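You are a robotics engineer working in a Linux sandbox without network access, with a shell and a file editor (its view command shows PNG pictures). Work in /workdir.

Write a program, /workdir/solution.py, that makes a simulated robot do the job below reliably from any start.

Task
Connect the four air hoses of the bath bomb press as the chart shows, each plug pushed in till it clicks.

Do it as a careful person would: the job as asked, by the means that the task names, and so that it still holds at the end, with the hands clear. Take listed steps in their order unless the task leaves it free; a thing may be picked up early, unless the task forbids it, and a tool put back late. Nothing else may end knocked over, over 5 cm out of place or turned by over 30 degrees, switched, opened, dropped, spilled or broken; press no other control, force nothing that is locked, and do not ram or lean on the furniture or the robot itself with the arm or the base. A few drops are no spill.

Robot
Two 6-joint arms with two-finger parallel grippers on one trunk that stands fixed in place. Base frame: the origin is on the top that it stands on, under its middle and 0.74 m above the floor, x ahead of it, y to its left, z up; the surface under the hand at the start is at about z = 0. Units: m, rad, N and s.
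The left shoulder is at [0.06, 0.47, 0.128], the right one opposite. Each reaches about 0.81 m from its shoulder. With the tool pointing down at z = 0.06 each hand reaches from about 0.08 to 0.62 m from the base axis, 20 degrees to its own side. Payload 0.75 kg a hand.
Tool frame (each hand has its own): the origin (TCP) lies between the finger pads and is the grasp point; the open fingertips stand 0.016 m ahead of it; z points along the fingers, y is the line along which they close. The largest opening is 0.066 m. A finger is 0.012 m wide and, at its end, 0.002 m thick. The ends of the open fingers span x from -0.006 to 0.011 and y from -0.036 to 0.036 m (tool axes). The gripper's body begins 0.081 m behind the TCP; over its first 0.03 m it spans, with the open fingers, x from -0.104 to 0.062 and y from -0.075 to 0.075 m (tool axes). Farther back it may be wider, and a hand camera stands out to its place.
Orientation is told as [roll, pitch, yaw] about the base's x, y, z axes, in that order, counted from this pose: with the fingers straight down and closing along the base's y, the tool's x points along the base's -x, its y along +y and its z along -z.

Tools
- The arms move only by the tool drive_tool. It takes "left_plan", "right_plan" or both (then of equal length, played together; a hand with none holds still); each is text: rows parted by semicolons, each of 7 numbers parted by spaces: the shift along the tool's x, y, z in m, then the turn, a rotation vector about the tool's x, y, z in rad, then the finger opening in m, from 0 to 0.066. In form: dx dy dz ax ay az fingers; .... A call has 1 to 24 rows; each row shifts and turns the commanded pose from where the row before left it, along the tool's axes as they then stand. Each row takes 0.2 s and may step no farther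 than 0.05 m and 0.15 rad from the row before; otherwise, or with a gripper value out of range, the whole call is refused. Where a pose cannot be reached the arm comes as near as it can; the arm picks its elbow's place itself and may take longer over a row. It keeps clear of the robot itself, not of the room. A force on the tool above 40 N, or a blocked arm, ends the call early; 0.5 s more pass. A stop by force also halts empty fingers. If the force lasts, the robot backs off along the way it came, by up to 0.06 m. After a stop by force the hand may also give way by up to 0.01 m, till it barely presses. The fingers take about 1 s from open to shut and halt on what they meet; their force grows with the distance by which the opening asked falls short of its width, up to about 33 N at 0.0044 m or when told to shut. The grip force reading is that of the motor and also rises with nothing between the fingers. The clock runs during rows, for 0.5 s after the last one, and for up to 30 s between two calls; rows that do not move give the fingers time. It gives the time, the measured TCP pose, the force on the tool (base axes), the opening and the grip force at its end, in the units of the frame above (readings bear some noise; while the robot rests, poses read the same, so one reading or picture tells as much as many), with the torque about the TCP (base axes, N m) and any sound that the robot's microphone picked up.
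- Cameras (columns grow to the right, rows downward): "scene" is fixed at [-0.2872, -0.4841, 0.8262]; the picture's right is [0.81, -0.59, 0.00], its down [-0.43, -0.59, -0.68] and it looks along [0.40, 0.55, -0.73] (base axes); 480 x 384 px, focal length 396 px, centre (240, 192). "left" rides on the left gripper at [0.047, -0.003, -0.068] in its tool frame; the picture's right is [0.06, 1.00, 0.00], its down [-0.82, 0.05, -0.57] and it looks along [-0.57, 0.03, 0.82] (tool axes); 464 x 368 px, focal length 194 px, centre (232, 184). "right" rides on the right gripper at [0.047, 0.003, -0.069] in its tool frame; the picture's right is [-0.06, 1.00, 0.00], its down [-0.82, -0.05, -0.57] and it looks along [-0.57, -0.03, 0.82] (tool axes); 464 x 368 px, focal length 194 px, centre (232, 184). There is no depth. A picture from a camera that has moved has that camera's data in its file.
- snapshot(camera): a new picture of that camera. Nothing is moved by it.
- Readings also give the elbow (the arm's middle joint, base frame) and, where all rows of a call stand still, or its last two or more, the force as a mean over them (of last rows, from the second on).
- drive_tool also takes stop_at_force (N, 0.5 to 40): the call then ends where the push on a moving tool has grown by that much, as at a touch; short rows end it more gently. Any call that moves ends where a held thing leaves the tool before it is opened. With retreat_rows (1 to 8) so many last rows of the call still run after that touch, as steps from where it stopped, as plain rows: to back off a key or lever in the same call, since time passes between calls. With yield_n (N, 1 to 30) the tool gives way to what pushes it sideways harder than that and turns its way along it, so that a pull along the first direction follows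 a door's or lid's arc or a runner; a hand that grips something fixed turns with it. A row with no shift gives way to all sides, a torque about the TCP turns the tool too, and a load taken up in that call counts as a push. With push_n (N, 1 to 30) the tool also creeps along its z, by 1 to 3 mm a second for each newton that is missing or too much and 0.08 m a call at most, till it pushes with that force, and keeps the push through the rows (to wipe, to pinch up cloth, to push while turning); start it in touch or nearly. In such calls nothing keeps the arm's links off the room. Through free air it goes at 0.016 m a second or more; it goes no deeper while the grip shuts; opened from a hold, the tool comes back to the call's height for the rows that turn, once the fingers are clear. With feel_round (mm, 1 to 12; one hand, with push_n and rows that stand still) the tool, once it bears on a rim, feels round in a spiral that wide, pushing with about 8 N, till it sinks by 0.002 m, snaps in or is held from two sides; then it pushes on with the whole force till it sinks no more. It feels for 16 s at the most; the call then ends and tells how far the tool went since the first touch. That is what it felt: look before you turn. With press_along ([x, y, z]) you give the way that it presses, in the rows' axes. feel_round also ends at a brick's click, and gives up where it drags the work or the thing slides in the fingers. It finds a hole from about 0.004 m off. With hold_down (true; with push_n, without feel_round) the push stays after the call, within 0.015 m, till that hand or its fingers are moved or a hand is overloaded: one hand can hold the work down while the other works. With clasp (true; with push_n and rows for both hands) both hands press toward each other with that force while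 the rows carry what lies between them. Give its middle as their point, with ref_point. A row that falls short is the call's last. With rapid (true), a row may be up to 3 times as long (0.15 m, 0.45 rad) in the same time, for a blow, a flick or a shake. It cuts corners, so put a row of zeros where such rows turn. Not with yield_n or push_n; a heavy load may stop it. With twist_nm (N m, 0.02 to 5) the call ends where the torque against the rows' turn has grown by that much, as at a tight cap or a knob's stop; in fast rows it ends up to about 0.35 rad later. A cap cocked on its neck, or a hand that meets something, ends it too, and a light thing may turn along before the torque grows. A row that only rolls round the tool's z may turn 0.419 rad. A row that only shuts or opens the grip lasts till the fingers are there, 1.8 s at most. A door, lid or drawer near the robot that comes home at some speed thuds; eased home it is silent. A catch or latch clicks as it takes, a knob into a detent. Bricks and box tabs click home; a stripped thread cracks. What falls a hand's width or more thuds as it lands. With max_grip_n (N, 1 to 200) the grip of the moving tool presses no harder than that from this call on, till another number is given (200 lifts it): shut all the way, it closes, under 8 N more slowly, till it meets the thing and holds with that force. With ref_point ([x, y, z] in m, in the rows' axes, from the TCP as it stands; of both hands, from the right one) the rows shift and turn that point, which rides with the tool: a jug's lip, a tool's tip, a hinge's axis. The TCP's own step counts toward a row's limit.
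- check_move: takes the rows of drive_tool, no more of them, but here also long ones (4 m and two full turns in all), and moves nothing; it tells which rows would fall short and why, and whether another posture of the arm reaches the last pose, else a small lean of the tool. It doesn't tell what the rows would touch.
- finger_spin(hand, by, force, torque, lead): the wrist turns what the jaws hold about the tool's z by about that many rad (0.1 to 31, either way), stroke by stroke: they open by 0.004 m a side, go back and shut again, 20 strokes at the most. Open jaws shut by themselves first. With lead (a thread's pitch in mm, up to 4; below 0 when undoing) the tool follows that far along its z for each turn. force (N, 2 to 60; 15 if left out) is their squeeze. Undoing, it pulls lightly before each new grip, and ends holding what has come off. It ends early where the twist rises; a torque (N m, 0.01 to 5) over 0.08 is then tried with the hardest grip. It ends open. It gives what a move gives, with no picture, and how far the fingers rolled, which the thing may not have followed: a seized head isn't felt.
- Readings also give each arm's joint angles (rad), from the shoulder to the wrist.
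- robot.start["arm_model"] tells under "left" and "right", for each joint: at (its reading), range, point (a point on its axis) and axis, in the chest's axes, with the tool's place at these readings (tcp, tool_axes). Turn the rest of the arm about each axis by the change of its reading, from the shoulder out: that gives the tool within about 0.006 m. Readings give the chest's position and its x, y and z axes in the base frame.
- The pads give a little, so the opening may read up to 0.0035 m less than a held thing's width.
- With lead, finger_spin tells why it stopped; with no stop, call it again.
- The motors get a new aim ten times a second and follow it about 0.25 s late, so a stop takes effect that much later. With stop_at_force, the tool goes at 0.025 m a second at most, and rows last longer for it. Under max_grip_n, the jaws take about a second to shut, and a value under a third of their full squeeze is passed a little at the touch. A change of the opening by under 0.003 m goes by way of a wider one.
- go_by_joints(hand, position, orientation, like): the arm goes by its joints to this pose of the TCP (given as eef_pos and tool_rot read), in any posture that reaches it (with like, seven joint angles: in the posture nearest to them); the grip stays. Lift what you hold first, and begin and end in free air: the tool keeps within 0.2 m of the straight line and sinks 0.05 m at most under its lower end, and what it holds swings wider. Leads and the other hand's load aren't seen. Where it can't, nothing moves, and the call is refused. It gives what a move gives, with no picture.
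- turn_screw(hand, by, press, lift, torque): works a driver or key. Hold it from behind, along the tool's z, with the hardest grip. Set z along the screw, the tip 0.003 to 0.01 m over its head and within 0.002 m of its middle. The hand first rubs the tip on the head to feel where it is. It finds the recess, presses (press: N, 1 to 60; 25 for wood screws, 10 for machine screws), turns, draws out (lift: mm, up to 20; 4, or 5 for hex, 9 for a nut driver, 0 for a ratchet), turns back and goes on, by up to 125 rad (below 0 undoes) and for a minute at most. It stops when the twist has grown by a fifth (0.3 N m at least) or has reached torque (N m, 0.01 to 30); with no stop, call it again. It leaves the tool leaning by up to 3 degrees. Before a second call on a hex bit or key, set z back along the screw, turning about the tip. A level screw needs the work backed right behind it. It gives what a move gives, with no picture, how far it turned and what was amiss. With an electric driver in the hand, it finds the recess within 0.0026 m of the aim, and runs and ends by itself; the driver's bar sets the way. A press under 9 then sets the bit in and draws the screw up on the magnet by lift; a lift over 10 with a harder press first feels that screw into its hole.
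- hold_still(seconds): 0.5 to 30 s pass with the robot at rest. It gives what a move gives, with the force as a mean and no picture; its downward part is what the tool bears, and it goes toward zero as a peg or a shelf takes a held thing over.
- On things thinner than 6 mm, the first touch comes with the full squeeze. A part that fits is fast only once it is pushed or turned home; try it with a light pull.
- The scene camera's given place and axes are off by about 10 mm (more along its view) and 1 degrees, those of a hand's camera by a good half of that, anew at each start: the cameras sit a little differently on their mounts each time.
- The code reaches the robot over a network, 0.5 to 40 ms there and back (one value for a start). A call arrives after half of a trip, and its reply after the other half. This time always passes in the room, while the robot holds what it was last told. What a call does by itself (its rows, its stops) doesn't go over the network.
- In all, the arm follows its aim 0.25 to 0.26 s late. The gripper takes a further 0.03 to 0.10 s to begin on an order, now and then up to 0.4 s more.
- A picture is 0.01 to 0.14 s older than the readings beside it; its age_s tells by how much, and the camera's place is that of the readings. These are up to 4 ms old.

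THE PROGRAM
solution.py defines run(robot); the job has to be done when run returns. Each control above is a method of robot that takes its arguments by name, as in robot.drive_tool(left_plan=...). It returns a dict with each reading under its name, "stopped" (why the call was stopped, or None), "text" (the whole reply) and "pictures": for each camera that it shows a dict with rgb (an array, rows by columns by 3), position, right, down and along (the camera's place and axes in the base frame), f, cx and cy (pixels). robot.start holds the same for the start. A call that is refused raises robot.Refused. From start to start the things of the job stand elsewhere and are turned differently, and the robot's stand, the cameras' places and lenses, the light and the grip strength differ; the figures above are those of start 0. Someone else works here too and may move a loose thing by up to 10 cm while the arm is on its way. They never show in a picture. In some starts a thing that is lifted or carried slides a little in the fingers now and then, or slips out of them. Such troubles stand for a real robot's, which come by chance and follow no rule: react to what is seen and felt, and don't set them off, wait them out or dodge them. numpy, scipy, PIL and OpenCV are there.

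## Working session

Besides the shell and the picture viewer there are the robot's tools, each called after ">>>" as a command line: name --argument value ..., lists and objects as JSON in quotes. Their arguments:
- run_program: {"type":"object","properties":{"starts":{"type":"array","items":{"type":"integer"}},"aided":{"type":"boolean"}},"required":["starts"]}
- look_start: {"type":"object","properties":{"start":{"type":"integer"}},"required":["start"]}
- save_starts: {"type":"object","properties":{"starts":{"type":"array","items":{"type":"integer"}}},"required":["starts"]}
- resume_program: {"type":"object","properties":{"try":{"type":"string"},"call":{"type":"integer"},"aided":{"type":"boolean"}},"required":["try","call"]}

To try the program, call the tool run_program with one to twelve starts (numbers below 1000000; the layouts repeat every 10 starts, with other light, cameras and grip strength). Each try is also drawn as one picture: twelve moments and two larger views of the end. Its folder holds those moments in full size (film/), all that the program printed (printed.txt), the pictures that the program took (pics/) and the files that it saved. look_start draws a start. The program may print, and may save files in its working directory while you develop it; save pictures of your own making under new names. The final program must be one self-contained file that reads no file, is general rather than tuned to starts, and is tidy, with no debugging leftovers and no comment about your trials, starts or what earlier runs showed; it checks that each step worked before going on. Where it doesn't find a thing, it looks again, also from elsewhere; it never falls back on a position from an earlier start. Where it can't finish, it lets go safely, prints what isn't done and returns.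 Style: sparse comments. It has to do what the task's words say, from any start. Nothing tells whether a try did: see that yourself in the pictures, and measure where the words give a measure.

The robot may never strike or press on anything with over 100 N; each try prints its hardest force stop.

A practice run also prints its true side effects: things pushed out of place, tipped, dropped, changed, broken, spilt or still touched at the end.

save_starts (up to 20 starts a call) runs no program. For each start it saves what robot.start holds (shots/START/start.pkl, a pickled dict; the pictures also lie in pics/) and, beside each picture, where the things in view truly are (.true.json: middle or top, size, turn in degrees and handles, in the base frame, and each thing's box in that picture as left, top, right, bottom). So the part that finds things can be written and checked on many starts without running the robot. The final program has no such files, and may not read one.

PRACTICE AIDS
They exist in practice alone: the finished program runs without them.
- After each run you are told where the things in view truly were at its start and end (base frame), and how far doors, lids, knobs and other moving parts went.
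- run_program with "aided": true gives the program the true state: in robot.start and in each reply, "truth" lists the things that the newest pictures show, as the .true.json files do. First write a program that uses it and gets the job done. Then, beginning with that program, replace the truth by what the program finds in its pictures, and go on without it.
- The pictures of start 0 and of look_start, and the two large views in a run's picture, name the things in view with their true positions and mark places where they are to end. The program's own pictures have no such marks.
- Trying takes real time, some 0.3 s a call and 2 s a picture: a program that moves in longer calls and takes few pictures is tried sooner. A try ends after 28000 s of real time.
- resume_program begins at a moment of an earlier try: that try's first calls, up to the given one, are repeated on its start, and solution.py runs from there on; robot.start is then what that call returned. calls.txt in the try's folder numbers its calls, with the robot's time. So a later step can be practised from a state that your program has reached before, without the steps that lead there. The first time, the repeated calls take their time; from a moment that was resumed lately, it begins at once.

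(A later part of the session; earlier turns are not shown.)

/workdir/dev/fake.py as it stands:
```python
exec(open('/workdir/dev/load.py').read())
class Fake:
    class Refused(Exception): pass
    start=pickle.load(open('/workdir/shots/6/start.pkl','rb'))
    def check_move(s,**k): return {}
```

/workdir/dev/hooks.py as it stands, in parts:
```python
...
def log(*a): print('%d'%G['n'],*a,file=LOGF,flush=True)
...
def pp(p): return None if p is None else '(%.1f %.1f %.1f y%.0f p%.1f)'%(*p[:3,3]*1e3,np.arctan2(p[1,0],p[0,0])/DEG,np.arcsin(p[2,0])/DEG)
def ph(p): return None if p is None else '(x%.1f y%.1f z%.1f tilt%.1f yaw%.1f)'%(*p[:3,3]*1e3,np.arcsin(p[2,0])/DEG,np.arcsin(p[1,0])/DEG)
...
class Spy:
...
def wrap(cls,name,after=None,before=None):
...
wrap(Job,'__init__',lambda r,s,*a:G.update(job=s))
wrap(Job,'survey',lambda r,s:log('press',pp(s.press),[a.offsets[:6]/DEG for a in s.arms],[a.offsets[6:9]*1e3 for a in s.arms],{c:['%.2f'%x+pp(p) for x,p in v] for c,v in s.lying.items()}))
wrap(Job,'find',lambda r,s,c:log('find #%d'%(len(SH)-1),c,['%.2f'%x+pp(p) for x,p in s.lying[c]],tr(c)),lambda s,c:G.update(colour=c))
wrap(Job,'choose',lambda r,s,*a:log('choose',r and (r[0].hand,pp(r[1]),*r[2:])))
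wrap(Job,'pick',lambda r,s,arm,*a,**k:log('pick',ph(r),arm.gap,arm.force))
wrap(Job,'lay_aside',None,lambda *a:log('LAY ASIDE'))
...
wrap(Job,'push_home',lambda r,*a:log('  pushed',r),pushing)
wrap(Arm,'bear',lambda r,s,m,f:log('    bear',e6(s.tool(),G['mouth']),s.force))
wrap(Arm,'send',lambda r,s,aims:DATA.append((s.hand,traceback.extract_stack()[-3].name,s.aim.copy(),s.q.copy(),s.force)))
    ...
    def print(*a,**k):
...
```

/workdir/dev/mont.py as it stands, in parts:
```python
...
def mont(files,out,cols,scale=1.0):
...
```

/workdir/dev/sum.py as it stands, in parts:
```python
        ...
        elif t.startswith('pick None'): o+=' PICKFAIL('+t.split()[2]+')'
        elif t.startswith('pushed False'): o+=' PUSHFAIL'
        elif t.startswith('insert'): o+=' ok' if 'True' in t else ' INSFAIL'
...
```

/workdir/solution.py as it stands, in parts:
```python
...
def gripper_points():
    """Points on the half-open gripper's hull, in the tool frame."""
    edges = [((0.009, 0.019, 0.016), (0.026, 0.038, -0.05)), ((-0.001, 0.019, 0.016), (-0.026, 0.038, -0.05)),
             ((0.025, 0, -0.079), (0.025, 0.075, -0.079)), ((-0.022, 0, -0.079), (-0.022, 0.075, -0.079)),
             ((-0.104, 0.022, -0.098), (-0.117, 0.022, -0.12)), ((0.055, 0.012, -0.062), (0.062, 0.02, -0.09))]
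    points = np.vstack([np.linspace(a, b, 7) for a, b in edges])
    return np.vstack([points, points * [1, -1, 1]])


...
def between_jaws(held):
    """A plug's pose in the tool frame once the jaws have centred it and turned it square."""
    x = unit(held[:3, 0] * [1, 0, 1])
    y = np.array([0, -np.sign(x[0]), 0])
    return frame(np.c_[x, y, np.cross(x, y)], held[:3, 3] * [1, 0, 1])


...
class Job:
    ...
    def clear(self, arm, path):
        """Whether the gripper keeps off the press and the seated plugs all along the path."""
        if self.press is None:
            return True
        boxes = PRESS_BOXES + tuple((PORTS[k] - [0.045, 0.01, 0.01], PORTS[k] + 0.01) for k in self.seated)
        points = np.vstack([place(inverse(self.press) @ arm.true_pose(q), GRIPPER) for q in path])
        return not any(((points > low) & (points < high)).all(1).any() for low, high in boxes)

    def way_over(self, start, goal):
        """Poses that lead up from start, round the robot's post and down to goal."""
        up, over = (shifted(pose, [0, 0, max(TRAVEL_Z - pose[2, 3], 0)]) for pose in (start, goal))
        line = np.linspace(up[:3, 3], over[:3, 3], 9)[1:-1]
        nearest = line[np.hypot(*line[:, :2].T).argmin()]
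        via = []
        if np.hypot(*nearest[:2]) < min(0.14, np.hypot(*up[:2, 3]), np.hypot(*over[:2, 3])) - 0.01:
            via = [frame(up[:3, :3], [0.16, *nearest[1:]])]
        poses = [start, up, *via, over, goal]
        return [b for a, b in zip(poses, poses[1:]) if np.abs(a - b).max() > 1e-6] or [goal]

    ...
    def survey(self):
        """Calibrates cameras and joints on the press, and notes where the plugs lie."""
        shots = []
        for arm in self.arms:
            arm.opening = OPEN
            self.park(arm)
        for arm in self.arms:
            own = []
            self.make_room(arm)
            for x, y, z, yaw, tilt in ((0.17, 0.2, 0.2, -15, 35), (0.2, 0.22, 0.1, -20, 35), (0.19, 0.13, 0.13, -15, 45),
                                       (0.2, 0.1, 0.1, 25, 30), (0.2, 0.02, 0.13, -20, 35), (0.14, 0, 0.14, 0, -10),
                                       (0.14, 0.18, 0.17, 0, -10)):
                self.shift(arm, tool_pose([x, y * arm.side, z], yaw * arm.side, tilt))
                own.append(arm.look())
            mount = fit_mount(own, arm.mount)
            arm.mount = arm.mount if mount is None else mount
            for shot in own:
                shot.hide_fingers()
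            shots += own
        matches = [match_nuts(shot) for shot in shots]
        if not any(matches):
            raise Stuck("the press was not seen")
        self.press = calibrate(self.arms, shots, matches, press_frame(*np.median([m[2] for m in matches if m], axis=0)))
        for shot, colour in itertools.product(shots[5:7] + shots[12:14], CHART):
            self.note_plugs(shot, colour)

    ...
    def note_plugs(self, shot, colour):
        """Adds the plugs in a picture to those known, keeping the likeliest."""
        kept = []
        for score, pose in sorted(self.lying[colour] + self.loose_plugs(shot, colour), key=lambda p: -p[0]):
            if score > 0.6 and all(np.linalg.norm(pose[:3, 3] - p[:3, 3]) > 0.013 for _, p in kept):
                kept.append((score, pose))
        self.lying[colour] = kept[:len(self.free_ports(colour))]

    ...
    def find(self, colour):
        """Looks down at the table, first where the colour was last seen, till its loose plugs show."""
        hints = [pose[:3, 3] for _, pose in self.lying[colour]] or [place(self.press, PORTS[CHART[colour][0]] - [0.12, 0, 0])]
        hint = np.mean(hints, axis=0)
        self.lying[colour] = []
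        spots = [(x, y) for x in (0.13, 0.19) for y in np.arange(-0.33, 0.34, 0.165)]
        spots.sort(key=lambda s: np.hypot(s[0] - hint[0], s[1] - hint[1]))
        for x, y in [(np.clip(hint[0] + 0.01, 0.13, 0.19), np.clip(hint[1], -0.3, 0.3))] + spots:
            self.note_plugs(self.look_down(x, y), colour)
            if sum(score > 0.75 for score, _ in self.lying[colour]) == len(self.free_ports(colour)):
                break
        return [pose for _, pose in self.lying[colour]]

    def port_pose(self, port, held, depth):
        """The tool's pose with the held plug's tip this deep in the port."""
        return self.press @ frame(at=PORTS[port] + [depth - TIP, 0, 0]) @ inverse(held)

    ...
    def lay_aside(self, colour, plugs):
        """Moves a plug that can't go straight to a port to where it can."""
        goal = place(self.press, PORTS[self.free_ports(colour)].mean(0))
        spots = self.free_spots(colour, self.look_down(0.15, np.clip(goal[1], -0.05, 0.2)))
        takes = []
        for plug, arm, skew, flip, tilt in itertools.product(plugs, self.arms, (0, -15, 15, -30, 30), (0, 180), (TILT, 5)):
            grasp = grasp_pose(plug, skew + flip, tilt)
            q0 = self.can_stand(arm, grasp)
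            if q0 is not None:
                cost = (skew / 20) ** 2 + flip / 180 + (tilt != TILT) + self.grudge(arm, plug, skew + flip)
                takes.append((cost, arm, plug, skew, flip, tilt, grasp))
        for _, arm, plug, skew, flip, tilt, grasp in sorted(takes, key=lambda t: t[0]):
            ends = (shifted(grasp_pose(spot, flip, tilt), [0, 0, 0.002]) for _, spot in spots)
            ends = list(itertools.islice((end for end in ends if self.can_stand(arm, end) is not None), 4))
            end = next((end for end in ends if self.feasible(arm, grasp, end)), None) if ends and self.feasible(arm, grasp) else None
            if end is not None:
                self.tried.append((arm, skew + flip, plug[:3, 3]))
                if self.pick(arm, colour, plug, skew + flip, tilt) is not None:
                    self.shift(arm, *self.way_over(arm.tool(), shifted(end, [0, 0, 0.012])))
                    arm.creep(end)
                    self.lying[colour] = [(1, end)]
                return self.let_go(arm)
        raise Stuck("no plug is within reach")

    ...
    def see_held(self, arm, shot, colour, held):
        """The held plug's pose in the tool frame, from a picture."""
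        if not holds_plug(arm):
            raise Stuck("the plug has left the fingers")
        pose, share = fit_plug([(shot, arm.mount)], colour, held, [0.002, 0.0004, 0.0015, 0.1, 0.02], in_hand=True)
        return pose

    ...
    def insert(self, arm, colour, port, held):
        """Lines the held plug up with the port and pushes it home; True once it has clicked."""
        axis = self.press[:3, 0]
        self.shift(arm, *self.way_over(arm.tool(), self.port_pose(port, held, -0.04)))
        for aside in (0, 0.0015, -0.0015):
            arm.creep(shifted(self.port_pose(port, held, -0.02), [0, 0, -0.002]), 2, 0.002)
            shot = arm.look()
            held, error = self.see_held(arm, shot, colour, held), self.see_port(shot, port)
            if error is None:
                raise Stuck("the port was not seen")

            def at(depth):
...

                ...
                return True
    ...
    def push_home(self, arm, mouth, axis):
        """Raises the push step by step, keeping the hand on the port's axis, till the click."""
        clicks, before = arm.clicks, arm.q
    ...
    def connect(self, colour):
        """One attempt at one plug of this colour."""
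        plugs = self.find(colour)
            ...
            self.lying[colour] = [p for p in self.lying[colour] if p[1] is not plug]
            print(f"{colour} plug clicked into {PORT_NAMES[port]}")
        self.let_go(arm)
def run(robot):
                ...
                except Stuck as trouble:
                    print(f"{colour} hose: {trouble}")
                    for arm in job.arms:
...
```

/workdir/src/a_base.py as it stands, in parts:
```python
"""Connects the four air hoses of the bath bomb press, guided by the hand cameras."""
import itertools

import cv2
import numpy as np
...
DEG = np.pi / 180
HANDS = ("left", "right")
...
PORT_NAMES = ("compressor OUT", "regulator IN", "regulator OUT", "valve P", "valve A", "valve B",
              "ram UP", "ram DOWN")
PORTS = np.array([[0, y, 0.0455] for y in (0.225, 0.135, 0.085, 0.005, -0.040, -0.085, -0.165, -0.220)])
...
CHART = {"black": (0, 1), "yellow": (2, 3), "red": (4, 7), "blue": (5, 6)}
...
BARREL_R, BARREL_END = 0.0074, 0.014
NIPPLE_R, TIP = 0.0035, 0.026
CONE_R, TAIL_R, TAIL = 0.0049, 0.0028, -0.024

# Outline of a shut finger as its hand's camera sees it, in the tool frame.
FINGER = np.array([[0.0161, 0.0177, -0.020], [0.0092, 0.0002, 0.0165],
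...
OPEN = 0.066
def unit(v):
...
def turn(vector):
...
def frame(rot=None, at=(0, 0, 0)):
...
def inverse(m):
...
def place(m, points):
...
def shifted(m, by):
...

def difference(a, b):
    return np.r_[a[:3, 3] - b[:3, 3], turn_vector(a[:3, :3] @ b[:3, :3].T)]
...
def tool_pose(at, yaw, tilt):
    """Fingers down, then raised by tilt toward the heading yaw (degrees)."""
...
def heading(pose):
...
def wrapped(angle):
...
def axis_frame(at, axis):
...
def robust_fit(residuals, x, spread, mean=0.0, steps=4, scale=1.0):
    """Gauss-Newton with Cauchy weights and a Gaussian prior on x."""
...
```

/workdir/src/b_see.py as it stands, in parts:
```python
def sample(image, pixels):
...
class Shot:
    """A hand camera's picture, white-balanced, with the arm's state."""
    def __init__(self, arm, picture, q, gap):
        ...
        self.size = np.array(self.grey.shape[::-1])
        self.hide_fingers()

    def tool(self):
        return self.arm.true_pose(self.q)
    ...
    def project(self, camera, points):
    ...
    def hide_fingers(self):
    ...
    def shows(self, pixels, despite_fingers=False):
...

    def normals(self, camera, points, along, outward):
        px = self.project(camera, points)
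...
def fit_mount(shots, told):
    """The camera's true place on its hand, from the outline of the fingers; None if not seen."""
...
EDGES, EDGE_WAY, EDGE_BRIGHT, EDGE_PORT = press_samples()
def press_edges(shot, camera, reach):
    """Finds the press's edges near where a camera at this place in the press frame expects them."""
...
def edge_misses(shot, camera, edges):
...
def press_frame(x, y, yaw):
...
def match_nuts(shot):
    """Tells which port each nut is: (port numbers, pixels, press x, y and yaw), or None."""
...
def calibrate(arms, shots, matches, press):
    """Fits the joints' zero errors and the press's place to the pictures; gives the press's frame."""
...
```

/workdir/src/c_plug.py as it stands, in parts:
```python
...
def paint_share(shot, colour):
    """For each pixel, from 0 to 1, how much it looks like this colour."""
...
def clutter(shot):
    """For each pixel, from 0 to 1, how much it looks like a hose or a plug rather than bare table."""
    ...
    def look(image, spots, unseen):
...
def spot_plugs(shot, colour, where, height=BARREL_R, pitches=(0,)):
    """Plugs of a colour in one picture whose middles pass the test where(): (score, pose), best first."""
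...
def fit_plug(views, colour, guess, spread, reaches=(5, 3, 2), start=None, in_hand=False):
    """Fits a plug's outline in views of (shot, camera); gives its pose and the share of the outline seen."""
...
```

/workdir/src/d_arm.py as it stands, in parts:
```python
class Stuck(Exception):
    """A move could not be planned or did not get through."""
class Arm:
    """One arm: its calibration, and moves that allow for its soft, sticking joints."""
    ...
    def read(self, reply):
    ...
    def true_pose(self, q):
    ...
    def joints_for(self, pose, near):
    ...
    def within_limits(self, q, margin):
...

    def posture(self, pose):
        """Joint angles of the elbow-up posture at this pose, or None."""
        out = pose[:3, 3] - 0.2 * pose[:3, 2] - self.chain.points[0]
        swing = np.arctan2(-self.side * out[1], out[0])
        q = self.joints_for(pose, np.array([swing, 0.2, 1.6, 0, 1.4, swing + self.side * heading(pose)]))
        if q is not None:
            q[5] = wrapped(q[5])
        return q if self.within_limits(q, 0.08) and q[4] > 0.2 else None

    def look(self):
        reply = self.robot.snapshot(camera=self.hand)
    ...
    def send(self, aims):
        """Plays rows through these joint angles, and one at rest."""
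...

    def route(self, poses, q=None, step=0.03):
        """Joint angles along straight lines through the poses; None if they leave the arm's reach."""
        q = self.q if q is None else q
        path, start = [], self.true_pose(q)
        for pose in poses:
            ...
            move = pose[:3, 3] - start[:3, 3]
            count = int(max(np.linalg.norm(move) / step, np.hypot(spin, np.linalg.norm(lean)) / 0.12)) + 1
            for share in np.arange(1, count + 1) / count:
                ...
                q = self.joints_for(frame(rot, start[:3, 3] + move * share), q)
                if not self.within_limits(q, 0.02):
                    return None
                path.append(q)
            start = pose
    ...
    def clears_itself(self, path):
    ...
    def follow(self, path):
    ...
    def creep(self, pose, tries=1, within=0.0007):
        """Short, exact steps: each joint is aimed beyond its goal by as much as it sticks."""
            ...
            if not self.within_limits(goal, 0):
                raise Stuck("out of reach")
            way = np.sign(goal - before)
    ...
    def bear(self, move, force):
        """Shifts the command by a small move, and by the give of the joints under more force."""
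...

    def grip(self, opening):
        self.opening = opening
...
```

```bash
cd /workdir && cp -r src src_v1 && python3 - <<'EOF'
import re
p='src/a_base.py';s=open(p).read()
s=s.replace("import itertools\n","import itertools\nfrom collections import namedtuple\n")
s=s.replace("CONE_R, TAIL_R, TAIL = 0.0049, 0.0028, -0.024\n","CONE_R, TAIL_R, TAIL = 0.0049, 0.0028, -0.024\nHOSE_R, HOME_DEPTH = 0.003, TIP - BARREL_END\n")
s=s.replace("def difference(a, b):","def swung(m, degrees):\n    return m @ frame(turn([0, 0, degrees * DEG]))\n\n\ndef distance(a, b):\n    return np.linalg.norm(a[:3, 3] - b[:3, 3])\n\n\ndef difference(a, b):")
open(p,'w').write(s)

p='src/b_see.py';s=open(p).read()
s=s.replace('''    def normals(self, camera, points, along, outward):''','''    def values(self, image, points, unseen):
        px = self.project(self.camera(), points)
        return np.where(self.shows(px), sample(image, px), unseen)

    def normals(self, camera, points, along, outward):''')
s=s.replace('''        self.hide_fingers()

    def tool(self):''','''        self.clutter = clutter(self)
        self.hide_fingers()

    def tool(self):''')
open(p,'w').write(s)

p='src/c_plug.py';s=open(p).read()
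s+='''

def settle_on_hose(shot, paint, guess, aside):
    """The piece of lying hose that is at most this far beside the guess, and how well it shows."""
    line = np.array(list(itertools.product(np.linspace(-0.012, 0.012, 9), (-0.0015, 0, 0.0015), [0])))
    moves = np.array(list(itertools.product(np.linspace(-aside, aside, 13), np.arange(-20, 21, 4))))
    pieces = [swung(guess @ frame(at=[0, y, 0]), angle) for y, angle in moves]
    scores = shot.values(paint, np.array([place(piece, line) for piece in pieces]), 0.3).mean(1)
    best = (scores - 0.05 * ((moves / [aside, 20]) ** 2).sum(1)).argmax()
    return pieces[best], scores[best]


def trace_hose(shot, colour, plug):
    """Pieces of the hose behind a lying plug, a centimetre apart, each facing the plug."""
    paint, pieces, lost = paint_share(shot, colour), [], 0
    piece = axis_frame([*place(plug, [TAIL - 0.006, 0, 0])[:2], HOSE_R], plug[:3, 0] * [1, 1, 0])
    while len(pieces) < 22 and lost < 3:
        piece, score = settle_on_hose(shot, paint, piece @ frame(at=[-0.01, 0, 0]), 0.003)
        lost = 0 if score > 0.5 else lost + 1
        pieces += [piece] * (lost == 0)
    return pieces


def finger_room(shot, item, radius, skew):
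    """Where fingers turned by skew can come down round a lying thing: (cost, middle in its frame, opening)."""
    least = (radius + 0.007 * abs(np.sin(skew * DEG))) / abs(np.cos(skew * DEG))
    out = np.arange(0.002, 0.0096, 0.0005)
    strip = np.array([[[x, least + y, 0] for x in np.linspace(-0.006, 0.006, 7)] for y in out])
    choices = []
    for slide in (0, -0.003, 0.003, -0.006):
        jaws, sides = swung(frame(at=[slide, 0, 0]), skew), []
        for side in (1, -1):
            met = shot.values(shot.clutter, place(item @ jaws, strip * [1, side, 1]), 0.15).mean(1)
            sides.append(min((met[out < margin + 0.0026].max() + risk, least + margin)
                             for margin, risk in ((0.007, 0), (0.0045, 0.06), (0.002, 0.2))))
        (cost_left, left), (cost_right, right) = sides
        choices.append((cost_left ** 2 + cost_right ** 2 + 15 * abs(slide),
                        jaws @ frame(at=[0, (left - right) / 2, 0]), left + right))
    return min(choices, key=lambda choice: choice[0])
'''
open(p,'w').write(s)

p='src/d_arm.py';s=open(p).read()
a=s.index("    def posture(self");b=s.index("    def look(self")
s=s[:a]+'''    def posture(self, pose):
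        """Joint angles of the elbow-up posture at this pose, whatever their limits, or None."""
        out = pose[:3, 3] - 0.2 * pose[:3, 2] - self.chain.points[0]
        swing = np.arctan2(-self.side * out[1], out[0])
        q = self.joints_for(pose, np.array([swing, 0.2, 1.6, 0, 1.4, swing + self.side * heading(pose)]))
        return None if q is None or q[4] < 0.2 else np.r_[q[:5], wrapped(q[5])]

'''+s[b:]
s=s.replace('''    def route(self, poses, q=None, step=0.03):
        """Joint angles along straight lines through the poses; None if they leave the arm's reach."""
        q = self.q if q is None else q
        path, start = [], self.true_pose(q)''','''    def route(self, poses, roughly=False):
        """Joint angles along straight lines through the poses; None if they leave the arm's reach."""
        q, path, start = self.q, [], self.tool()''')
s=s.replace("/ step, np.hypot","/ 0.03, np.hypot")
s=s.replace('''                if not self.within_limits(q, 0.02):
                    return None
''','''                if roughly and q is not None:
                    q = np.clip(q, *(self.chain.limits + [0.03, -0.03]).T)
                if not self.within_limits(q, 0.02):
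                    return None
''')
s=s.replace('''    def grip(self, opening):''','''    def touch_down(self, pose):
        self.creep(pose, 2, 0.002)
        self.bear(np.zeros(6), np.array([0, 0, -4.0]))

    def grip(self, opening):''')
open(p,'w').write(s)
EOF
cat > src/e_job.py <<'EOF'


def gripper_points():
    """Points on the half-open gripper's hull, in the tool frame."""
    edges = [((0.009, 0.019, 0.016), (0.026, 0.038, -0.05)), ((-0.001, 0.019, 0.016), (-0.026, 0.038, -0.05)),
             ((0.025, 0, -0.079), (0.025, 0.075, -0.079)), ((-0.022, 0, -0.079), (-0.022, 0.075, -0.079)),
             ((-0.104, 0.022, -0.098), (-0.117, 0.022, -0.12)), ((0.055, 0.012, -0.062), (0.062, 0.02, -0.09))]
    points = np.vstack([np.linspace(a, b, 7) for a, b in edges])
    return np.vstack([points, points * [1, -1, 1]])


GRIPPER = gripper_points()
PRESS_BOXES = (((-0.004, -0.265, -1), (1, 0.265, 0.077)), ((0.04, -0.265, -1), (1, 0.265, 0.14)),
               ((0.05, -0.265, -1), (1, -0.115, 0.295)), ((0.15, -1, -1), (1, 1, 1)))
TILT, TRAVEL_Z, PICK_OPENING = 25, 0.10, 0.030
ARM_BASE_R, POST_R = 0.145, 0.07

Sighting = namedtuple("Sighting", "score pose shot")
Take = namedtuple("Take", "cost arm item skew tilt by_hose")


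def grasp_pose(item, tilt):
    """The tool's pose round a lying plug or hose, the fingertips just off the table."""
    pose = tool_pose(item[:3, 3], np.arctan2(item[1, 0], item[0, 0]) / DEG, tilt)
    depth = (0.0054 - 0.0057 * np.sin(tilt * DEG)) / np.cos(tilt * DEG)
    return pose @ frame(at=[-0.0035, 0, depth - 0.0165])


def take_pose(take):
    return shifted(grasp_pose(swung(take.item, take.skew), take.tilt), [0, 0, 0.0025 * take.by_hose])


def between_jaws(held):
    """A plug's pose in the tool frame once the jaws have centred it and turned it square."""
    x = unit(held[:3, 0] * [1, 0, 1])
    y = np.array([0, -np.sign(x[0]), 0])
    return frame(np.c_[x, y, np.cross(x, y)], held[:3, 3] * [1, 0, 1])


def holds_plug(arm):
    return 0.0115 < arm.gap < 0.0158


class Job:
    def __init__(self, robot):
        self.arms = [Arm(robot, hand) for hand in HANDS]
        self.press = None
        self.seated = set()
        self.lying = {colour: [] for colour in CHART}
        self.tried = []

    def free_ports(self, colour):
        return [k for k in CHART[colour] if k not in self.seated]

    def port_pose(self, port, held, depth):
        """The tool's pose with the held plug's tip this deep in the port."""
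        return self.press @ frame(at=PORTS[port] + [depth - TIP, 0, 0]) @ inverse(held)

    # Moving about

    def clear(self, arm, path):
        """Whether the gripper keeps off the press and the seated plugs all along the path."""
        if self.press is None:
            return True
        boxes = PRESS_BOXES + tuple((PORTS[k] - [0.045, 0.01, 0.01], PORTS[k] + 0.01) for k in self.seated)
        points = np.vstack([place(inverse(self.press) @ arm.true_pose(q), GRIPPER) for q in path])
        return not any(((points > low) & (points < high)).all(1).any() for low, high in boxes)

    def can_stand(self, arm, pose):
        """The arm's joint angles at this pose, or None if it is out of reach or has no room there."""
        if np.hypot(*pose[:2, 3]) < POST_R or np.hypot(*(pose[:3, 3] - arm.chain.points[0])[:2]) < ARM_BASE_R:
            return None
        q = arm.posture(pose)
        return q if arm.within_limits(q, 0.11) and self.clear(arm, [q]) else None

    def way_over(self, start, goal):
        """Poses that lead up from start, round the robot's post and down to goal."""
        up, over = (shifted(pose, [0, 0, max(TRAVEL_Z - pose[2, 3], 0)]) for pose in (start, goal))
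        line = np.linspace(up[:3, 3], over[:3, 3], 9)[1:-1]
        nearest = line[np.hypot(*line[:, :2].T).argmin()]
        via = []
        if np.hypot(*nearest[:2]) < min(0.14, np.hypot(*up[:2, 3]), np.hypot(*over[:2, 3])) - 0.01:
            via = [frame(up[:3, :3], [0.16, *nearest[1:]])]
        poses = [start, up, *via, over, goal]
        return [b for a, b in zip(poses, poses[1:]) if np.abs(a - b).max() > 1e-6] or [goal]

    def feasible(self, arm, *stops):
        poses = [p for a, b in zip((arm.tool(),) + stops, stops) for p in self.way_over(a, b)]
        path = arm.route(poses)
        if not path or not self.clear(arm, path):
            return False
        self.make_room(arm)
        return arm.clears_itself(path)

    def shift(self, arm, *poses):
        path = arm.route(poses, roughly=True)
        if path is None:
            raise Stuck("out of reach")
        arm.follow(path)

    def travel(self, arm, goal):
        self.shift(arm, *self.way_over(arm.tool(), goal))

    def park(self, arm):
        here, home = arm.tool(), tool_pose([0.2, 0.37 * arm.side, 0.27], 0, 0)
        if distance(here, home) > 0.03:
            up = shifted(here, [0, 0, max(TRAVEL_Z - here[2, 3], 0)])
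            self.shift(arm, up, frame(here[:3, :3], [np.clip(here[0, 3], 0.14, 0.2), here[1, 3], max(here[2, 3], 0.15)]), home)

    def make_room(self, arm):
        self.park(self.arms[arm is self.arms[0]])

    # Looking

    def survey(self):
        """Calibrates cameras and joints on the press, and notes where the plugs lie."""
        shots = []
        for arm in self.arms:
            arm.opening = OPEN
            self.park(arm)
        for arm in self.arms:
            own = []
            self.make_room(arm)
            for x, y, z, yaw, tilt in ((0.17, 0.2, 0.2, -15, 35), (0.2, 0.22, 0.1, -20, 35), (0.19, 0.13, 0.13, -15, 45),
                                       (0.2, 0.1, 0.1, 25, 30), (0.2, 0.02, 0.13, -20, 35), (0.14, 0, 0.14, 0, -10),
                                       (0.14, 0.18, 0.17, 0, -10)):
                self.shift(arm, tool_pose([x, y * arm.side, z], yaw * arm.side, tilt))
                own.append(arm.look())
            mount = fit_mount(own, arm.mount)
            arm.mount = arm.mount if mount is None else mount
            for shot in own:
                shot.hide_fingers()
            shots += own
        matches = [match_nuts(shot) for shot in shots]
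        if not any(matches):
            raise Stuck("the press was not seen")
        self.press = calibrate(self.arms, shots, matches, press_frame(*np.median([m[2] for m in matches if m], axis=0)))
        for shot, colour in itertools.product(shots[5:7] + shots[12:14], CHART):
            self.note_plugs(shot, colour)

    def loose_plugs(self, shot, colour, near=None):
        back, eye = inverse(self.press), shot.camera()[:3, 3]
        seated = [place(self.press, PORTS[k] - [BARREL_END, 0, 0]) for k in CHART[colour] if k in self.seated]

        def where(middles):
            local = place(back, middles)
            good = (local[:, 0] < -0.004) | (np.abs(local[:, 1]) > 0.265)
            for spot in seated:
                good &= np.linalg.norm(np.cross(unit(middles - eye), spot - eye), axis=1) > 0.014
            return good if near is None else good & (np.linalg.norm(middles - near, axis=1) < 0.02)

        return [Sighting(score, pose, shot) for score, pose in spot_plugs(shot, colour, where)]

    def note_plugs(self, shot, colour):
        """Adds the plugs in a picture to those known, keeping the likeliest."""
        kept = []
        for plug in sorted(self.lying[colour] + self.loose_plugs(shot, colour), key=lambda p: -p.score):
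            if plug.score > 0.6 and all(distance(plug.pose, other.pose) > 0.013 for other in kept):
                kept.append(plug)
        self.lying[colour] = kept[:len(self.free_ports(colour))]

    def look_down(self, x, y, tilt=-5):
        """A picture of the table round this place, by whichever hand gets there more easily, or None."""
        for back in (0, 0.03, -0.03):
            goal = tool_pose([x - back, y, 0.14 + abs(back)], 0, tilt)
            for arm in sorted(self.arms, key=lambda a: np.linalg.norm(a.tool()[:2, 3] - [x, y]) - a.side * y):
                if self.feasible(arm, goal):
                    arm.opening = OPEN
                    self.travel(arm, goal)
                    return arm.look()
        return None

    def find(self, colour):
        """Looks down at the table, first where the colour was last seen, till its loose plugs show."""
        hints = [plug.pose[:3, 3] for plug in self.lying[colour]]
        x, y, _ = np.mean(hints or place(self.press, PORTS[self.free_ports(colour)] - [0.12, 0, 0]), axis=0)
        self.lying[colour] = []
        views = [(a, b, tilt) for a, tilt in ((0.19, -5), (0.14, -22)) for b in np.arange(-0.3, 0.31, 0.15)]
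        views.sort(key=lambda view: np.hypot(view[0] + 0.004 * view[2] - x, view[1] - y))
        for view in [(np.clip(x + 0.01, 0.13, 0.19), np.clip(y, -0.3, 0.3), -5 if x > 0.085 else -18)] + views:
            shot = self.look_down(*view)
            if shot:
                self.note_plugs(shot, colour)
            if sum(plug.score > 0.75 for plug in self.lying[colour]) == len(self.free_ports(colour)):
                break
        return self.lying[colour]

    def see_held(self, arm, shot, colour, held):
        """The held plug's pose in the tool frame, from a picture."""
        if not holds_plug(arm):
            raise Stuck("the plug has left the fingers")
        pose, share = fit_plug([(shot, arm.mount)], colour, held, [0.002, 0.0004, 0.0015, 0.1, 0.02], in_hand=True)
        return pose

    def see_port(self, shot, port):
        """How far one port's nut lies from where it is expected, or None if it does not show."""
        camera = inverse(self.press) @ shot.camera()
        x = np.zeros(3)
        for reach in (6, 3, 2):
            index, seen, normals, facing = press_edges(shot, shifted(camera, -x), reach)
            own = EDGE_PORT[index] == port
            edges = index[own], seen[own], normals[own], facing
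            if own.sum() < 6:
                return None
            x = robust_fit(lambda v: edge_misses(shot, shifted(camera, -v), edges) / 0.5, x, [0.001, 0.003, 0.002], scale=reach)
        return self.press[:3, :3] @ x

    # Choosing

    def grudge(self, arm, item, skew):
        """Cost of trying again what has been tried at this place."""
        return sum(1.5 + (t.arm is arm) + (t.skew == skew) for t in self.tried if distance(t.item, item) < 0.015)

    def routes_to_port(self, colour, plug, skews):
        """Ways to take a plug lying like this straight to a port: (take, port, seat)."""
        for arm, skew in itertools.product(self.arms, skews):
            grasp = grasp_pose(swung(plug, skew), TILT)
            q0 = self.can_stand(arm, grasp)
            for port in self.free_ports(colour) if q0 is not None else ():
                seat = self.port_pose(port, between_jaws(inverse(grasp) @ plug), HOME_DEPTH)
                q1 = self.can_stand(arm, seat)
                if q1 is not None:
                    reach = np.linalg.norm(seat[:2, 3] - arm.chain.points[0, :2])
                    cost = (skew / 20) ** 2 + 0.8 * abs(q1[5] - q0[5]) + 4 * reach
                    yield Take(cost, arm, plug, skew, TILT, False), port, seat

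    def choose(self, colour, plugs, patience):
        """The best (take, port) that can be carried out with no more trouble than this, or None."""
        each = [list(self.routes_to_port(colour, plug.pose, (0, -10, 10, -20, 20, -30, 30))) for plug in plugs]
        ranked = []
        for k, plug in enumerate(plugs):
            for take, port, seat in each[k]:
                trouble = 8 * finger_room(plug.shot, plug.pose, BARREL_R, take.skew)[0]
                trouble += self.grudge(take.arm, plug.pose, take.skew)
                cost = take.cost + trouble
                if len(plugs) == 2:
                    on_left = place(inverse(plug.pose), plugs[1 - k].pose[:3, 3])[1] < 0
                    cost += 0.7 * on_left + 2 * (on_left != (port == CHART[colour][0]))
                    cost += 4 * all(other[1] == port for other in each[1 - k])
                if trouble < patience:
                    ranked.append((cost, take, port, seat))
        for _, take, port, seat in sorted(ranked, key=lambda option: option[0]):
            if self.feasible(take.arm, take_pose(take), shifted(seat, -0.05 * self.press[:3, 0])):
                return take, port
        return None

    def all_takes(self, colour, plug):
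        """Every way to get hold of a plug, by its barrel or by its hose."""
        ways = list(itertools.product([plug.pose], (0, -15, 15, -30, 30), (TILT, 5), [False]))
        ways += itertools.product(trace_hose(plug.shot, colour, plug.pose), [0], (0, 20), [True])
        for (item, skew, tilt, by_hose), flip in itertools.product(ways, (0, 180)):
            cost = 8 * finger_room(plug.shot, item, HOSE_R if by_hose else BARREL_R, skew)[0] + (skew / 20) ** 2
            cost += 1 + 25 * distance(item, plug.pose) + tilt / 40 if by_hose else flip / 180 + (tilt != TILT)
            for arm in self.arms:
                yield Take(cost + self.grudge(arm, item, skew + flip), arm, item, skew + flip, tilt, by_hose)

    def free_spots(self, colour, shot, plug):
        """Clear places on the table for this plug, near its port, best first."""
        patch = np.array(list(itertools.product(np.arange(-0.028, 0.029, 0.004), np.arange(-0.02, 0.021, 0.004), [0])))
        ports, spots = place(self.press, PORTS[self.free_ports(colour)]), []
        for x, y, yaw in itertools.product((-0.08, -0.115, -0.15), np.arange(-0.3, 0.3, 0.04), range(-180, 180, 30)):
            spot = swung(self.press @ frame(at=[x, y, BARREL_R]), yaw)
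            cost = 20 * shot.values(shot.clutter, place(spot, patch), 0.15).mean() + abs(yaw) / 150
            cost += 6 * np.linalg.norm(ports - spot[:3, 3], axis=1).min() + np.linalg.norm(difference(spot, plug)[3:])
            if spot[0, 3] > 0.12 and distance(spot, plug) > 0.04:
                spots.append((cost, spot))
        return [spot for _, spot in sorted(spots, key=lambda s: s[0])]

    # Handling

    def pick_plug(self, colour, take):
        """Takes a plug from the table; gives its pose in the tool frame, or None."""
        arm = take.arm
        shot = arm.look()
        seen = [p.pose for p in self.loose_plugs(shot, colour, take.item[:3, 3]) if p.pose[:3, 0] @ take.item[:3, 0] > 0.85]
        if not seen:
            return None
        guess, spread = min(seen, key=lambda pose: distance(pose, take.item)), [0.004, 0.004, 0.0015, 0.06, 0.15]
        views = [(shot, shot.camera())]
        plug, share = fit_plug(views, colour, guess, spread)
        _, middle, opening = finger_room(shot, plug, BARREL_R, take.skew)
        for height in (0.022, 0.008):
            if share < 0.4:
                return None
            arm.creep(shifted(grasp_pose(plug @ middle, take.tilt), [0, 0, height]), 2 + (opening < 0.027), 0.002)
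            shot = arm.look()
            views.append((shot, shot.camera()))
            plug, share = fit_plug(views, colour, guess, spread, start=plug)
            if abs(opening - arm.opening) > 0.003:
                arm.grip(opening)
        arm.creep(grasp_pose(plug @ middle, take.tilt))
        held = between_jaws(inverse(arm.tool()) @ plug)
        arm.grip(0)
        return held if holds_plug(arm) else None

    def pick_hose(self, colour, take):
        """Takes a hose from the table; gives the gripped piece's pose in the tool frame, or None."""
        arm = take.arm
        shot = arm.look()
        piece, score = settle_on_hose(shot, paint_share(shot, colour), take.item, 0.006)
        if score < 0.5:
            return None
        _, middle, opening = finger_room(shot, piece, HOSE_R, take.skew)
        grasp = take_pose(take._replace(item=piece @ middle, skew=0))
        arm.grip(opening)
        arm.creep(shifted(grasp, [0, 0, 0.016]), 3, 0.0015)
        arm.touch_down(grasp)
        held = inverse(arm.tool()) @ piece
        arm.grip(0)
        return held if 0.002 < arm.gap < 0.008 else None

    def pick(self, colour, take):
        self.tried.append(take)
        take.arm.opening = PICK_OPENING
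        self.travel(take.arm, shifted(take_pose(take), [0, 0, 0.05]))
        return (self.pick_hose if take.by_hose else self.pick_plug)(colour, take)

    def set_down(self, arm, pose):
        self.travel(arm, shifted(pose, [0, 0, 0.015]))
        arm.creep(shifted(pose, [0, 0, 0.003]))

    def let_go(self, arm):
        if arm.opening == 0:
            arm.grip(0.026)
        self.shift(arm, shifted(arm.tool(), [0, 0, 0.015]) @ frame(at=[0, 0, -0.04]))

    def lay_aside(self, colour, plugs):
        """Moves a plug that can't go straight to a port to where it can; False if there is no way."""
        ports = place(self.press, PORTS[self.free_ports(colour)])
        shot = self.look_down(0.15, np.clip((ports[:, 1].mean() + plugs[0].pose[1, 3]) / 2, -0.25, 0.25))
        takes = sorted(((take, plug.pose) for plug in plugs for take in self.all_takes(colour, plug)), key=lambda t: t[0].cost)
        takes = ((take, plug) for take, plug in takes if self.can_stand(take.arm, take_pose(take)) is not None
                 and self.feasible(take.arm, take_pose(take)))
        for take, plug in itertools.islice(takes, 8):
            arm, grasp = take.arm, take_pose(take)
            hold = inverse(axis_frame([*plug[:2, 3], BARREL_R], plug[:3, 0] * [1, 1, 0])) @ grasp
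            hold = hold if take.by_hose else inverse(between_jaws(inverse(grasp) @ plug))
            spots = (spot for spot in self.free_spots(colour, shot or plugs[0].shot, plug)
                     if self.can_stand(arm, spot @ hold) is not None and any(self.routes_to_port(colour, spot, [0])))
            for spot in itertools.islice(spots, 4):
                if self.feasible(arm, grasp, spot @ hold):
                    if self.pick(colour, take) is not None:
                        self.set_down(arm, spot @ hold)
                        self.lying[colour] = [Sighting(0, spot, None)]
                    self.let_go(arm)
                    return True
        return False

    def insert(self, arm, colour, port, held):
        """Lines the held plug up with the port and pushes it home; True once it has clicked."""
        axis = self.press[:3, 0]
        self.travel(arm, self.port_pose(port, held, -0.04))
        for aside in (0, 0.0015, -0.0015):
            arm.creep(shifted(self.port_pose(port, held, -0.02), [0, 0, -0.002]), 2, 0.002)
            shot = arm.look()
            held, error = self.see_held(arm, shot, colour, held), self.see_port(shot, port)
            if error is None:
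                raise Stuck("the port was not seen")

            def at(depth):
                return shifted(self.port_pose(port, held, depth), error + [0, 0, aside])

            if self.can_stand(arm, at(HOME_DEPTH)) is None:
                return False
            arm.creep(at(-0.011))
            arm.creep(at(-0.003), 5, 0.0013)
            if self.push_home(arm, at(0), axis):
                return True
            self.shift(arm, at(-0.03))
        return False

    def push_home(self, arm, mouth, axis):
        """Raises the push step by step, keeping the hand on the port's axis, till the click."""
        clicks = arm.clicks
        arm.creep(shifted(mouth, 0.002 * axis))
        push, last = 0, (arm.tool()[:3, 3] - mouth[:3, 3]) @ axis
        while arm.clicks == clicks and push < 27 and -arm.force @ axis < 33:
            miss = difference(mouth, arm.tool())
            depth = -miss[:3] @ axis
            if push >= 9 and depth < 0.0025 or depth > 0.018 or not holds_plug(arm):
                break
            miss[:3] += axis * (2 * depth - last)
            arm.bear(miss * [1, 1, 1, 0.7, 0.7, 0.7], 2.25 * axis)
            push, last = push + 2.25, depth
        arm.send([arm.q])
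        if arm.clicks == clicks:
            return False
        home = arm.tool()
        arm.bear(np.zeros(6), -9 * axis)
        fast = (home[:3, 3] - arm.tool()[:3, 3]) @ axis < 0.003
        arm.send([arm.q])
        return fast

    def connect(self, colour):
        """One attempt at one plug of this colour."""
        plugs = self.find(colour)
        if not plugs:
            raise Stuck("no loose plug was seen")
        choice = self.choose(colour, plugs, 5.5)
        if choice is None and self.lay_aside(colour, plugs):
            return
        choice = choice or self.choose(colour, plugs, np.inf)
        if choice is None:
            raise Stuck("no plug is within reach")
        take, port = choice
        held = self.pick(colour, take)
        if held is not None and self.insert(take.arm, colour, port, held):
            self.seated.add(port)
            self.lying[colour] = [plug for plug in plugs if plug.pose is not take.item]
            print(f"{colour} plug clicked into {PORT_NAMES[port]}")
        elif held is not None and holds_plug(take.arm):
            self.set_down(take.arm, take_pose(take))
        self.let_go(take.arm)


def run(robot):
    job = Job(robot)
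    job.survey()
    for colour in CHART:
        for _ in range(6):
            if job.free_ports(colour):
                try:
                    job.connect(colour)
                except Stuck as trouble:
                    print(f"{colour} hose: {trouble}")
                    for arm in job.arms:
                        if arm.opening == 0:
                            job.let_go(arm)
    for arm in job.arms:
        job.park(arm)
EOF
python3 - <<'EOF'
p='/workdir/dev/hooks.py';s=open(p).read()
s=s.replace("for x,p in v]","for x,p,_ in v]").replace("for x,p in s.lying[c]]","for x,p,_ in s.lying[c]]")
s=s.replace("wrap(Job,'choose',lambda r,s,*a:log('choose',r and (r[0].hand,pp(r[1]),*r[2:])))","wrap(Job,'choose',lambda r,s,*a:log('choose',r and (r[0].arm.hand,pp(r[0].item),r[0].skew,r[1])))")
s=s.replace("wrap(Job,'pick',lambda r,s,arm,*a,**k:log('pick',ph(r),arm.gap,arm.force))",
"wrap(Job,'pick',lambda r,s,c,t:log('pick',ph(r),t.arm.gap,t.arm.force),lambda s,c,t:log('take',t.arm.hand,pp(t.item),t.skew,t.tilt,'hose' if t.by_hose else 'plug','%.1f'%t.cost))\n"
"def roomed(r,shot,*a):\n    if traceback.extract_stack()[-3].name.startswith('pick'): log('  room %.2f'%r[0],r[1][:2,3]*1e3,'%.1f'%(r[2]*1e3))\nwrap(None,'finger_room',roomed)\n"
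"wrap(Job,'set_down',lambda r,s,arm,p:log('set down',pp(p@frame(np.diag([-1,1,-1]))),arm.gap))")
s=s.replace("G['mouth']),s.force))","G.get('mouth',s.tool())),s.force))")
open(p,'w').write(s)
p='/workdir/dev/sum.py';s=open(p).read()
s=s.replace("        elif t.startswith('pushed False')","        elif t.startswith('take') and 'hose' in t: o+=' HOSE'+t.split()[1][0]\n        elif t.startswith('pushed False')")
open(p,'w').write(s)
EOF
bash dev/mk.sh; cat > dev/t.py <<'EOF'
exec(open('/workdir/dev/fake.py').read())
def reshot(d):
    s=Shot.__new__(Shot);s.rgb=d['rgb'].astype(np.float32);s.grey=s.rgb.mean(2);s.size=np.array(s.grey.shape[::-1]);s.focal=d['focal'];s.centre=d['centre'];s.gap=d['gap']
    class A: mount=d['mount']
    s.arm=A;s.camera=lambda:d['cam'];s.tool=lambda:d['tool'];s.clutter=clutter(s);s.hide_fingers();return s
EOF
cat > /tmp/t1.py <<'EOF'
exec(open('/workdir/dev/t.py').read())
import time
ims=[]
for run in ('015_start1','015_start2','015_start4'):
    D=pickle.load(open(f'/workdir/runs/{run}/shots.pkl','rb'))
    L=[d for d in D if 'look_down' in d['tag']]
    pick={'015_start1':[0,1,2],'015_start2':[0,2,4,6,7],'015_start4':[2,4,6,7]}[run]
    for k in pick:
        d=L[k];s=reshot(d);c=d['colour'];im=(np.clip(s.rgb*.75,0,1)**.8*255).astype(np.uint8)[...,::-1].copy()
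        t=time.time()
        for sc,p in spot_plugs(s,c,lambda m:m[:,0]<d['P'][0,3]-.03):
            if sc<.6: continue
            r=finger_room(s,p,BARREL_R,0);T=trace_hose(s,c,p)
            print(run,k,c,'%.2f'%sc,p[:2,3],'room %.2f'%r[0],r[1][:2,3],r[2],len(T),['%.1f'%finger_room(s,x,HOSE_R,0)[0] for x in T[:8]])
            for x in T: cv2.circle(im,tuple(s.project(s.camera(),x[:3,3]).round().astype(int)),2,(0,255,0),-1)
        ims.append(im[::-1,::-1])
mont(ims,'/workdir/dev/a.png',4)
EOF
python3 /tmp/t1.py
```

```text
015_start1 0 black 0.95 [0.222 0.123] room 0.42 [-0.003  0.   ] 0.0288 4 ['0.0', '0.0', '0.0', '0.0']
015_start1 0 black 0.94 [0.18   0.1155] room 0.00 [0. 0.] 0.0288 18 ['0.0', '0.0', '0.0', '0.0', '0.0', '0.0', '0.0', '0.0']
015_start1 1 black 0.96 [0.171 0.15 ] room 0.00 [0. 0.] 0.0288 18 ['0.0', '0.0', '0.0', '0.0', '0.0', '0.1', '1.0', '1.0']
015_start1 2 yellow 0.90 [0.162  0.0495] room 1.08 [0. 0.] 0.0288 19 ['0.0', '0.0', '0.0', '0.0', '0.0', '0.0', '0.0', '0.0']
015_start1 2 yellow 0.87 [0.1455 0.0405] room 1.00 [0. 0.] 0.0288 18 ['0.0', '0.0', '0.0', '0.0', '0.0', '0.0', '0.0', '0.0']
015_start2 0 black 0.97 [0.1875 0.06  ] room 0.03 [0. 0.] 0.0288 6 ['0.0', '0.1', '0.8', '0.8', '0.1', '0.0']
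015_start2 0 black 0.94 [0.1515 0.042 ] room 0.09 [0. 0.] 0.0288 18 ['0.0', '0.0', '0.0', '0.0', '0.0', '0.0', '0.1', '0.5']
015_start2 2 yellow 1.00 [0.153 0.081] room 1.00 [0. 0.] 0.0288 21 ['0.0', '0.0', '0.0', '0.0', '0.0', '0.0', '0.0', '0.0']
015_start2 2 yellow 1.00 [0.2235 0.045 ] room 0.34 [-0.006  0.   ] 0.0288 19 ['0.0', '0.0', '0.0', '0.0', '0.0', '0.0', '0.0', '0.0']
015_start2 4 red 1.00 [ 0.072  -0.0465] room 0.00 [0. 0.] 0.0288 4 ['0.0', '0.0', '0.0', '0.0']
015_start2 4 red 1.00 [ 0.1095 -0.06  ] room 0.00 [0. 0.] 0.0288 15 ['0.0', '0.0', '0.0', '0.0', '0.0', '0.0', '0.0', '0.0']
015_start2 6 blue 1.00 [ 0.093 -0.309] room 0.00 [0. 0.] 0.0288 16 ['0.0', '0.0', '0.0', '0.0', '0.0', '0.0', '0.0', '0.0']
015_start2 6 blue 1.00 [ 0.099  -0.3525] room 0.85 [-0.006  -0.0025] 0.0238 16 ['0.0', '0.0', '0.0', '0.0', '0.0', '0.0', '0.0', '0.0']
015_start2 7 blue 1.00 [ 0.0945 -0.3555] room 0.82 [-0.006  -0.0012] 0.0263 22 ['0.0', '0.0', '0.0', '0.0', '0.0', '0.0', '0.0', '0.0']
015_start4 2 yellow 1.00 [ 0.243  -0.0195] room 0.19 [0. 0.] 0.0288 18 ['0.0', '0.0', '0.0', '0.0', '0.0', '0.0', '0.0', '0.0']
015_start4 2 yellow 1.00 [ 0.1995 -0.009 ] room 0.06 [0. 0.] 0.0288 19 ['0.0', '0.0', '0.0', '0.0', '0.0', '0.0', '0.0', '0.0']
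015_start4 4 red 1.00 [ 0.066  -0.0585] room 0.00 [0. 0.] 0.0288 19 ['0.0', '0.0', '0.0', '0.0', '0.0', '0.0', '0.0', '0.0']
015_start4 4 red 1.00 [ 0.1065 -0.057 ] room 0.17 [-0.006  0.   ] 0.0288 22 ['0.0', '0.0', '0.0', '0.0', '0.0', '0.0', '0.0', '0.0']
015_start4 6 blue 1.00 [ 0.1035 -0.1995] room 0.90 [ 0.     -0.0025] 0.0238 19 ['0.0', '0.0', '0.0', '0.0', '0.0', '0.0', '0.0', '0.0']
015_start4 6 blue 1.00 [ 0.0825 -0.3555] room 1.03 [0. 0.] 0.0288 16 ['0.0', '0.0', '0.0', '0.0', '0.0', '0.0', '0.0', '0.0']
015_start4 7 blue 1.00 [ 0.081  -0.3615] room 1.08 [0. 0.] 0.0288 22 ['0.0', '0.0', '0.0', '0.0', '0.0', '0.0', '0.0', '0.0']
```

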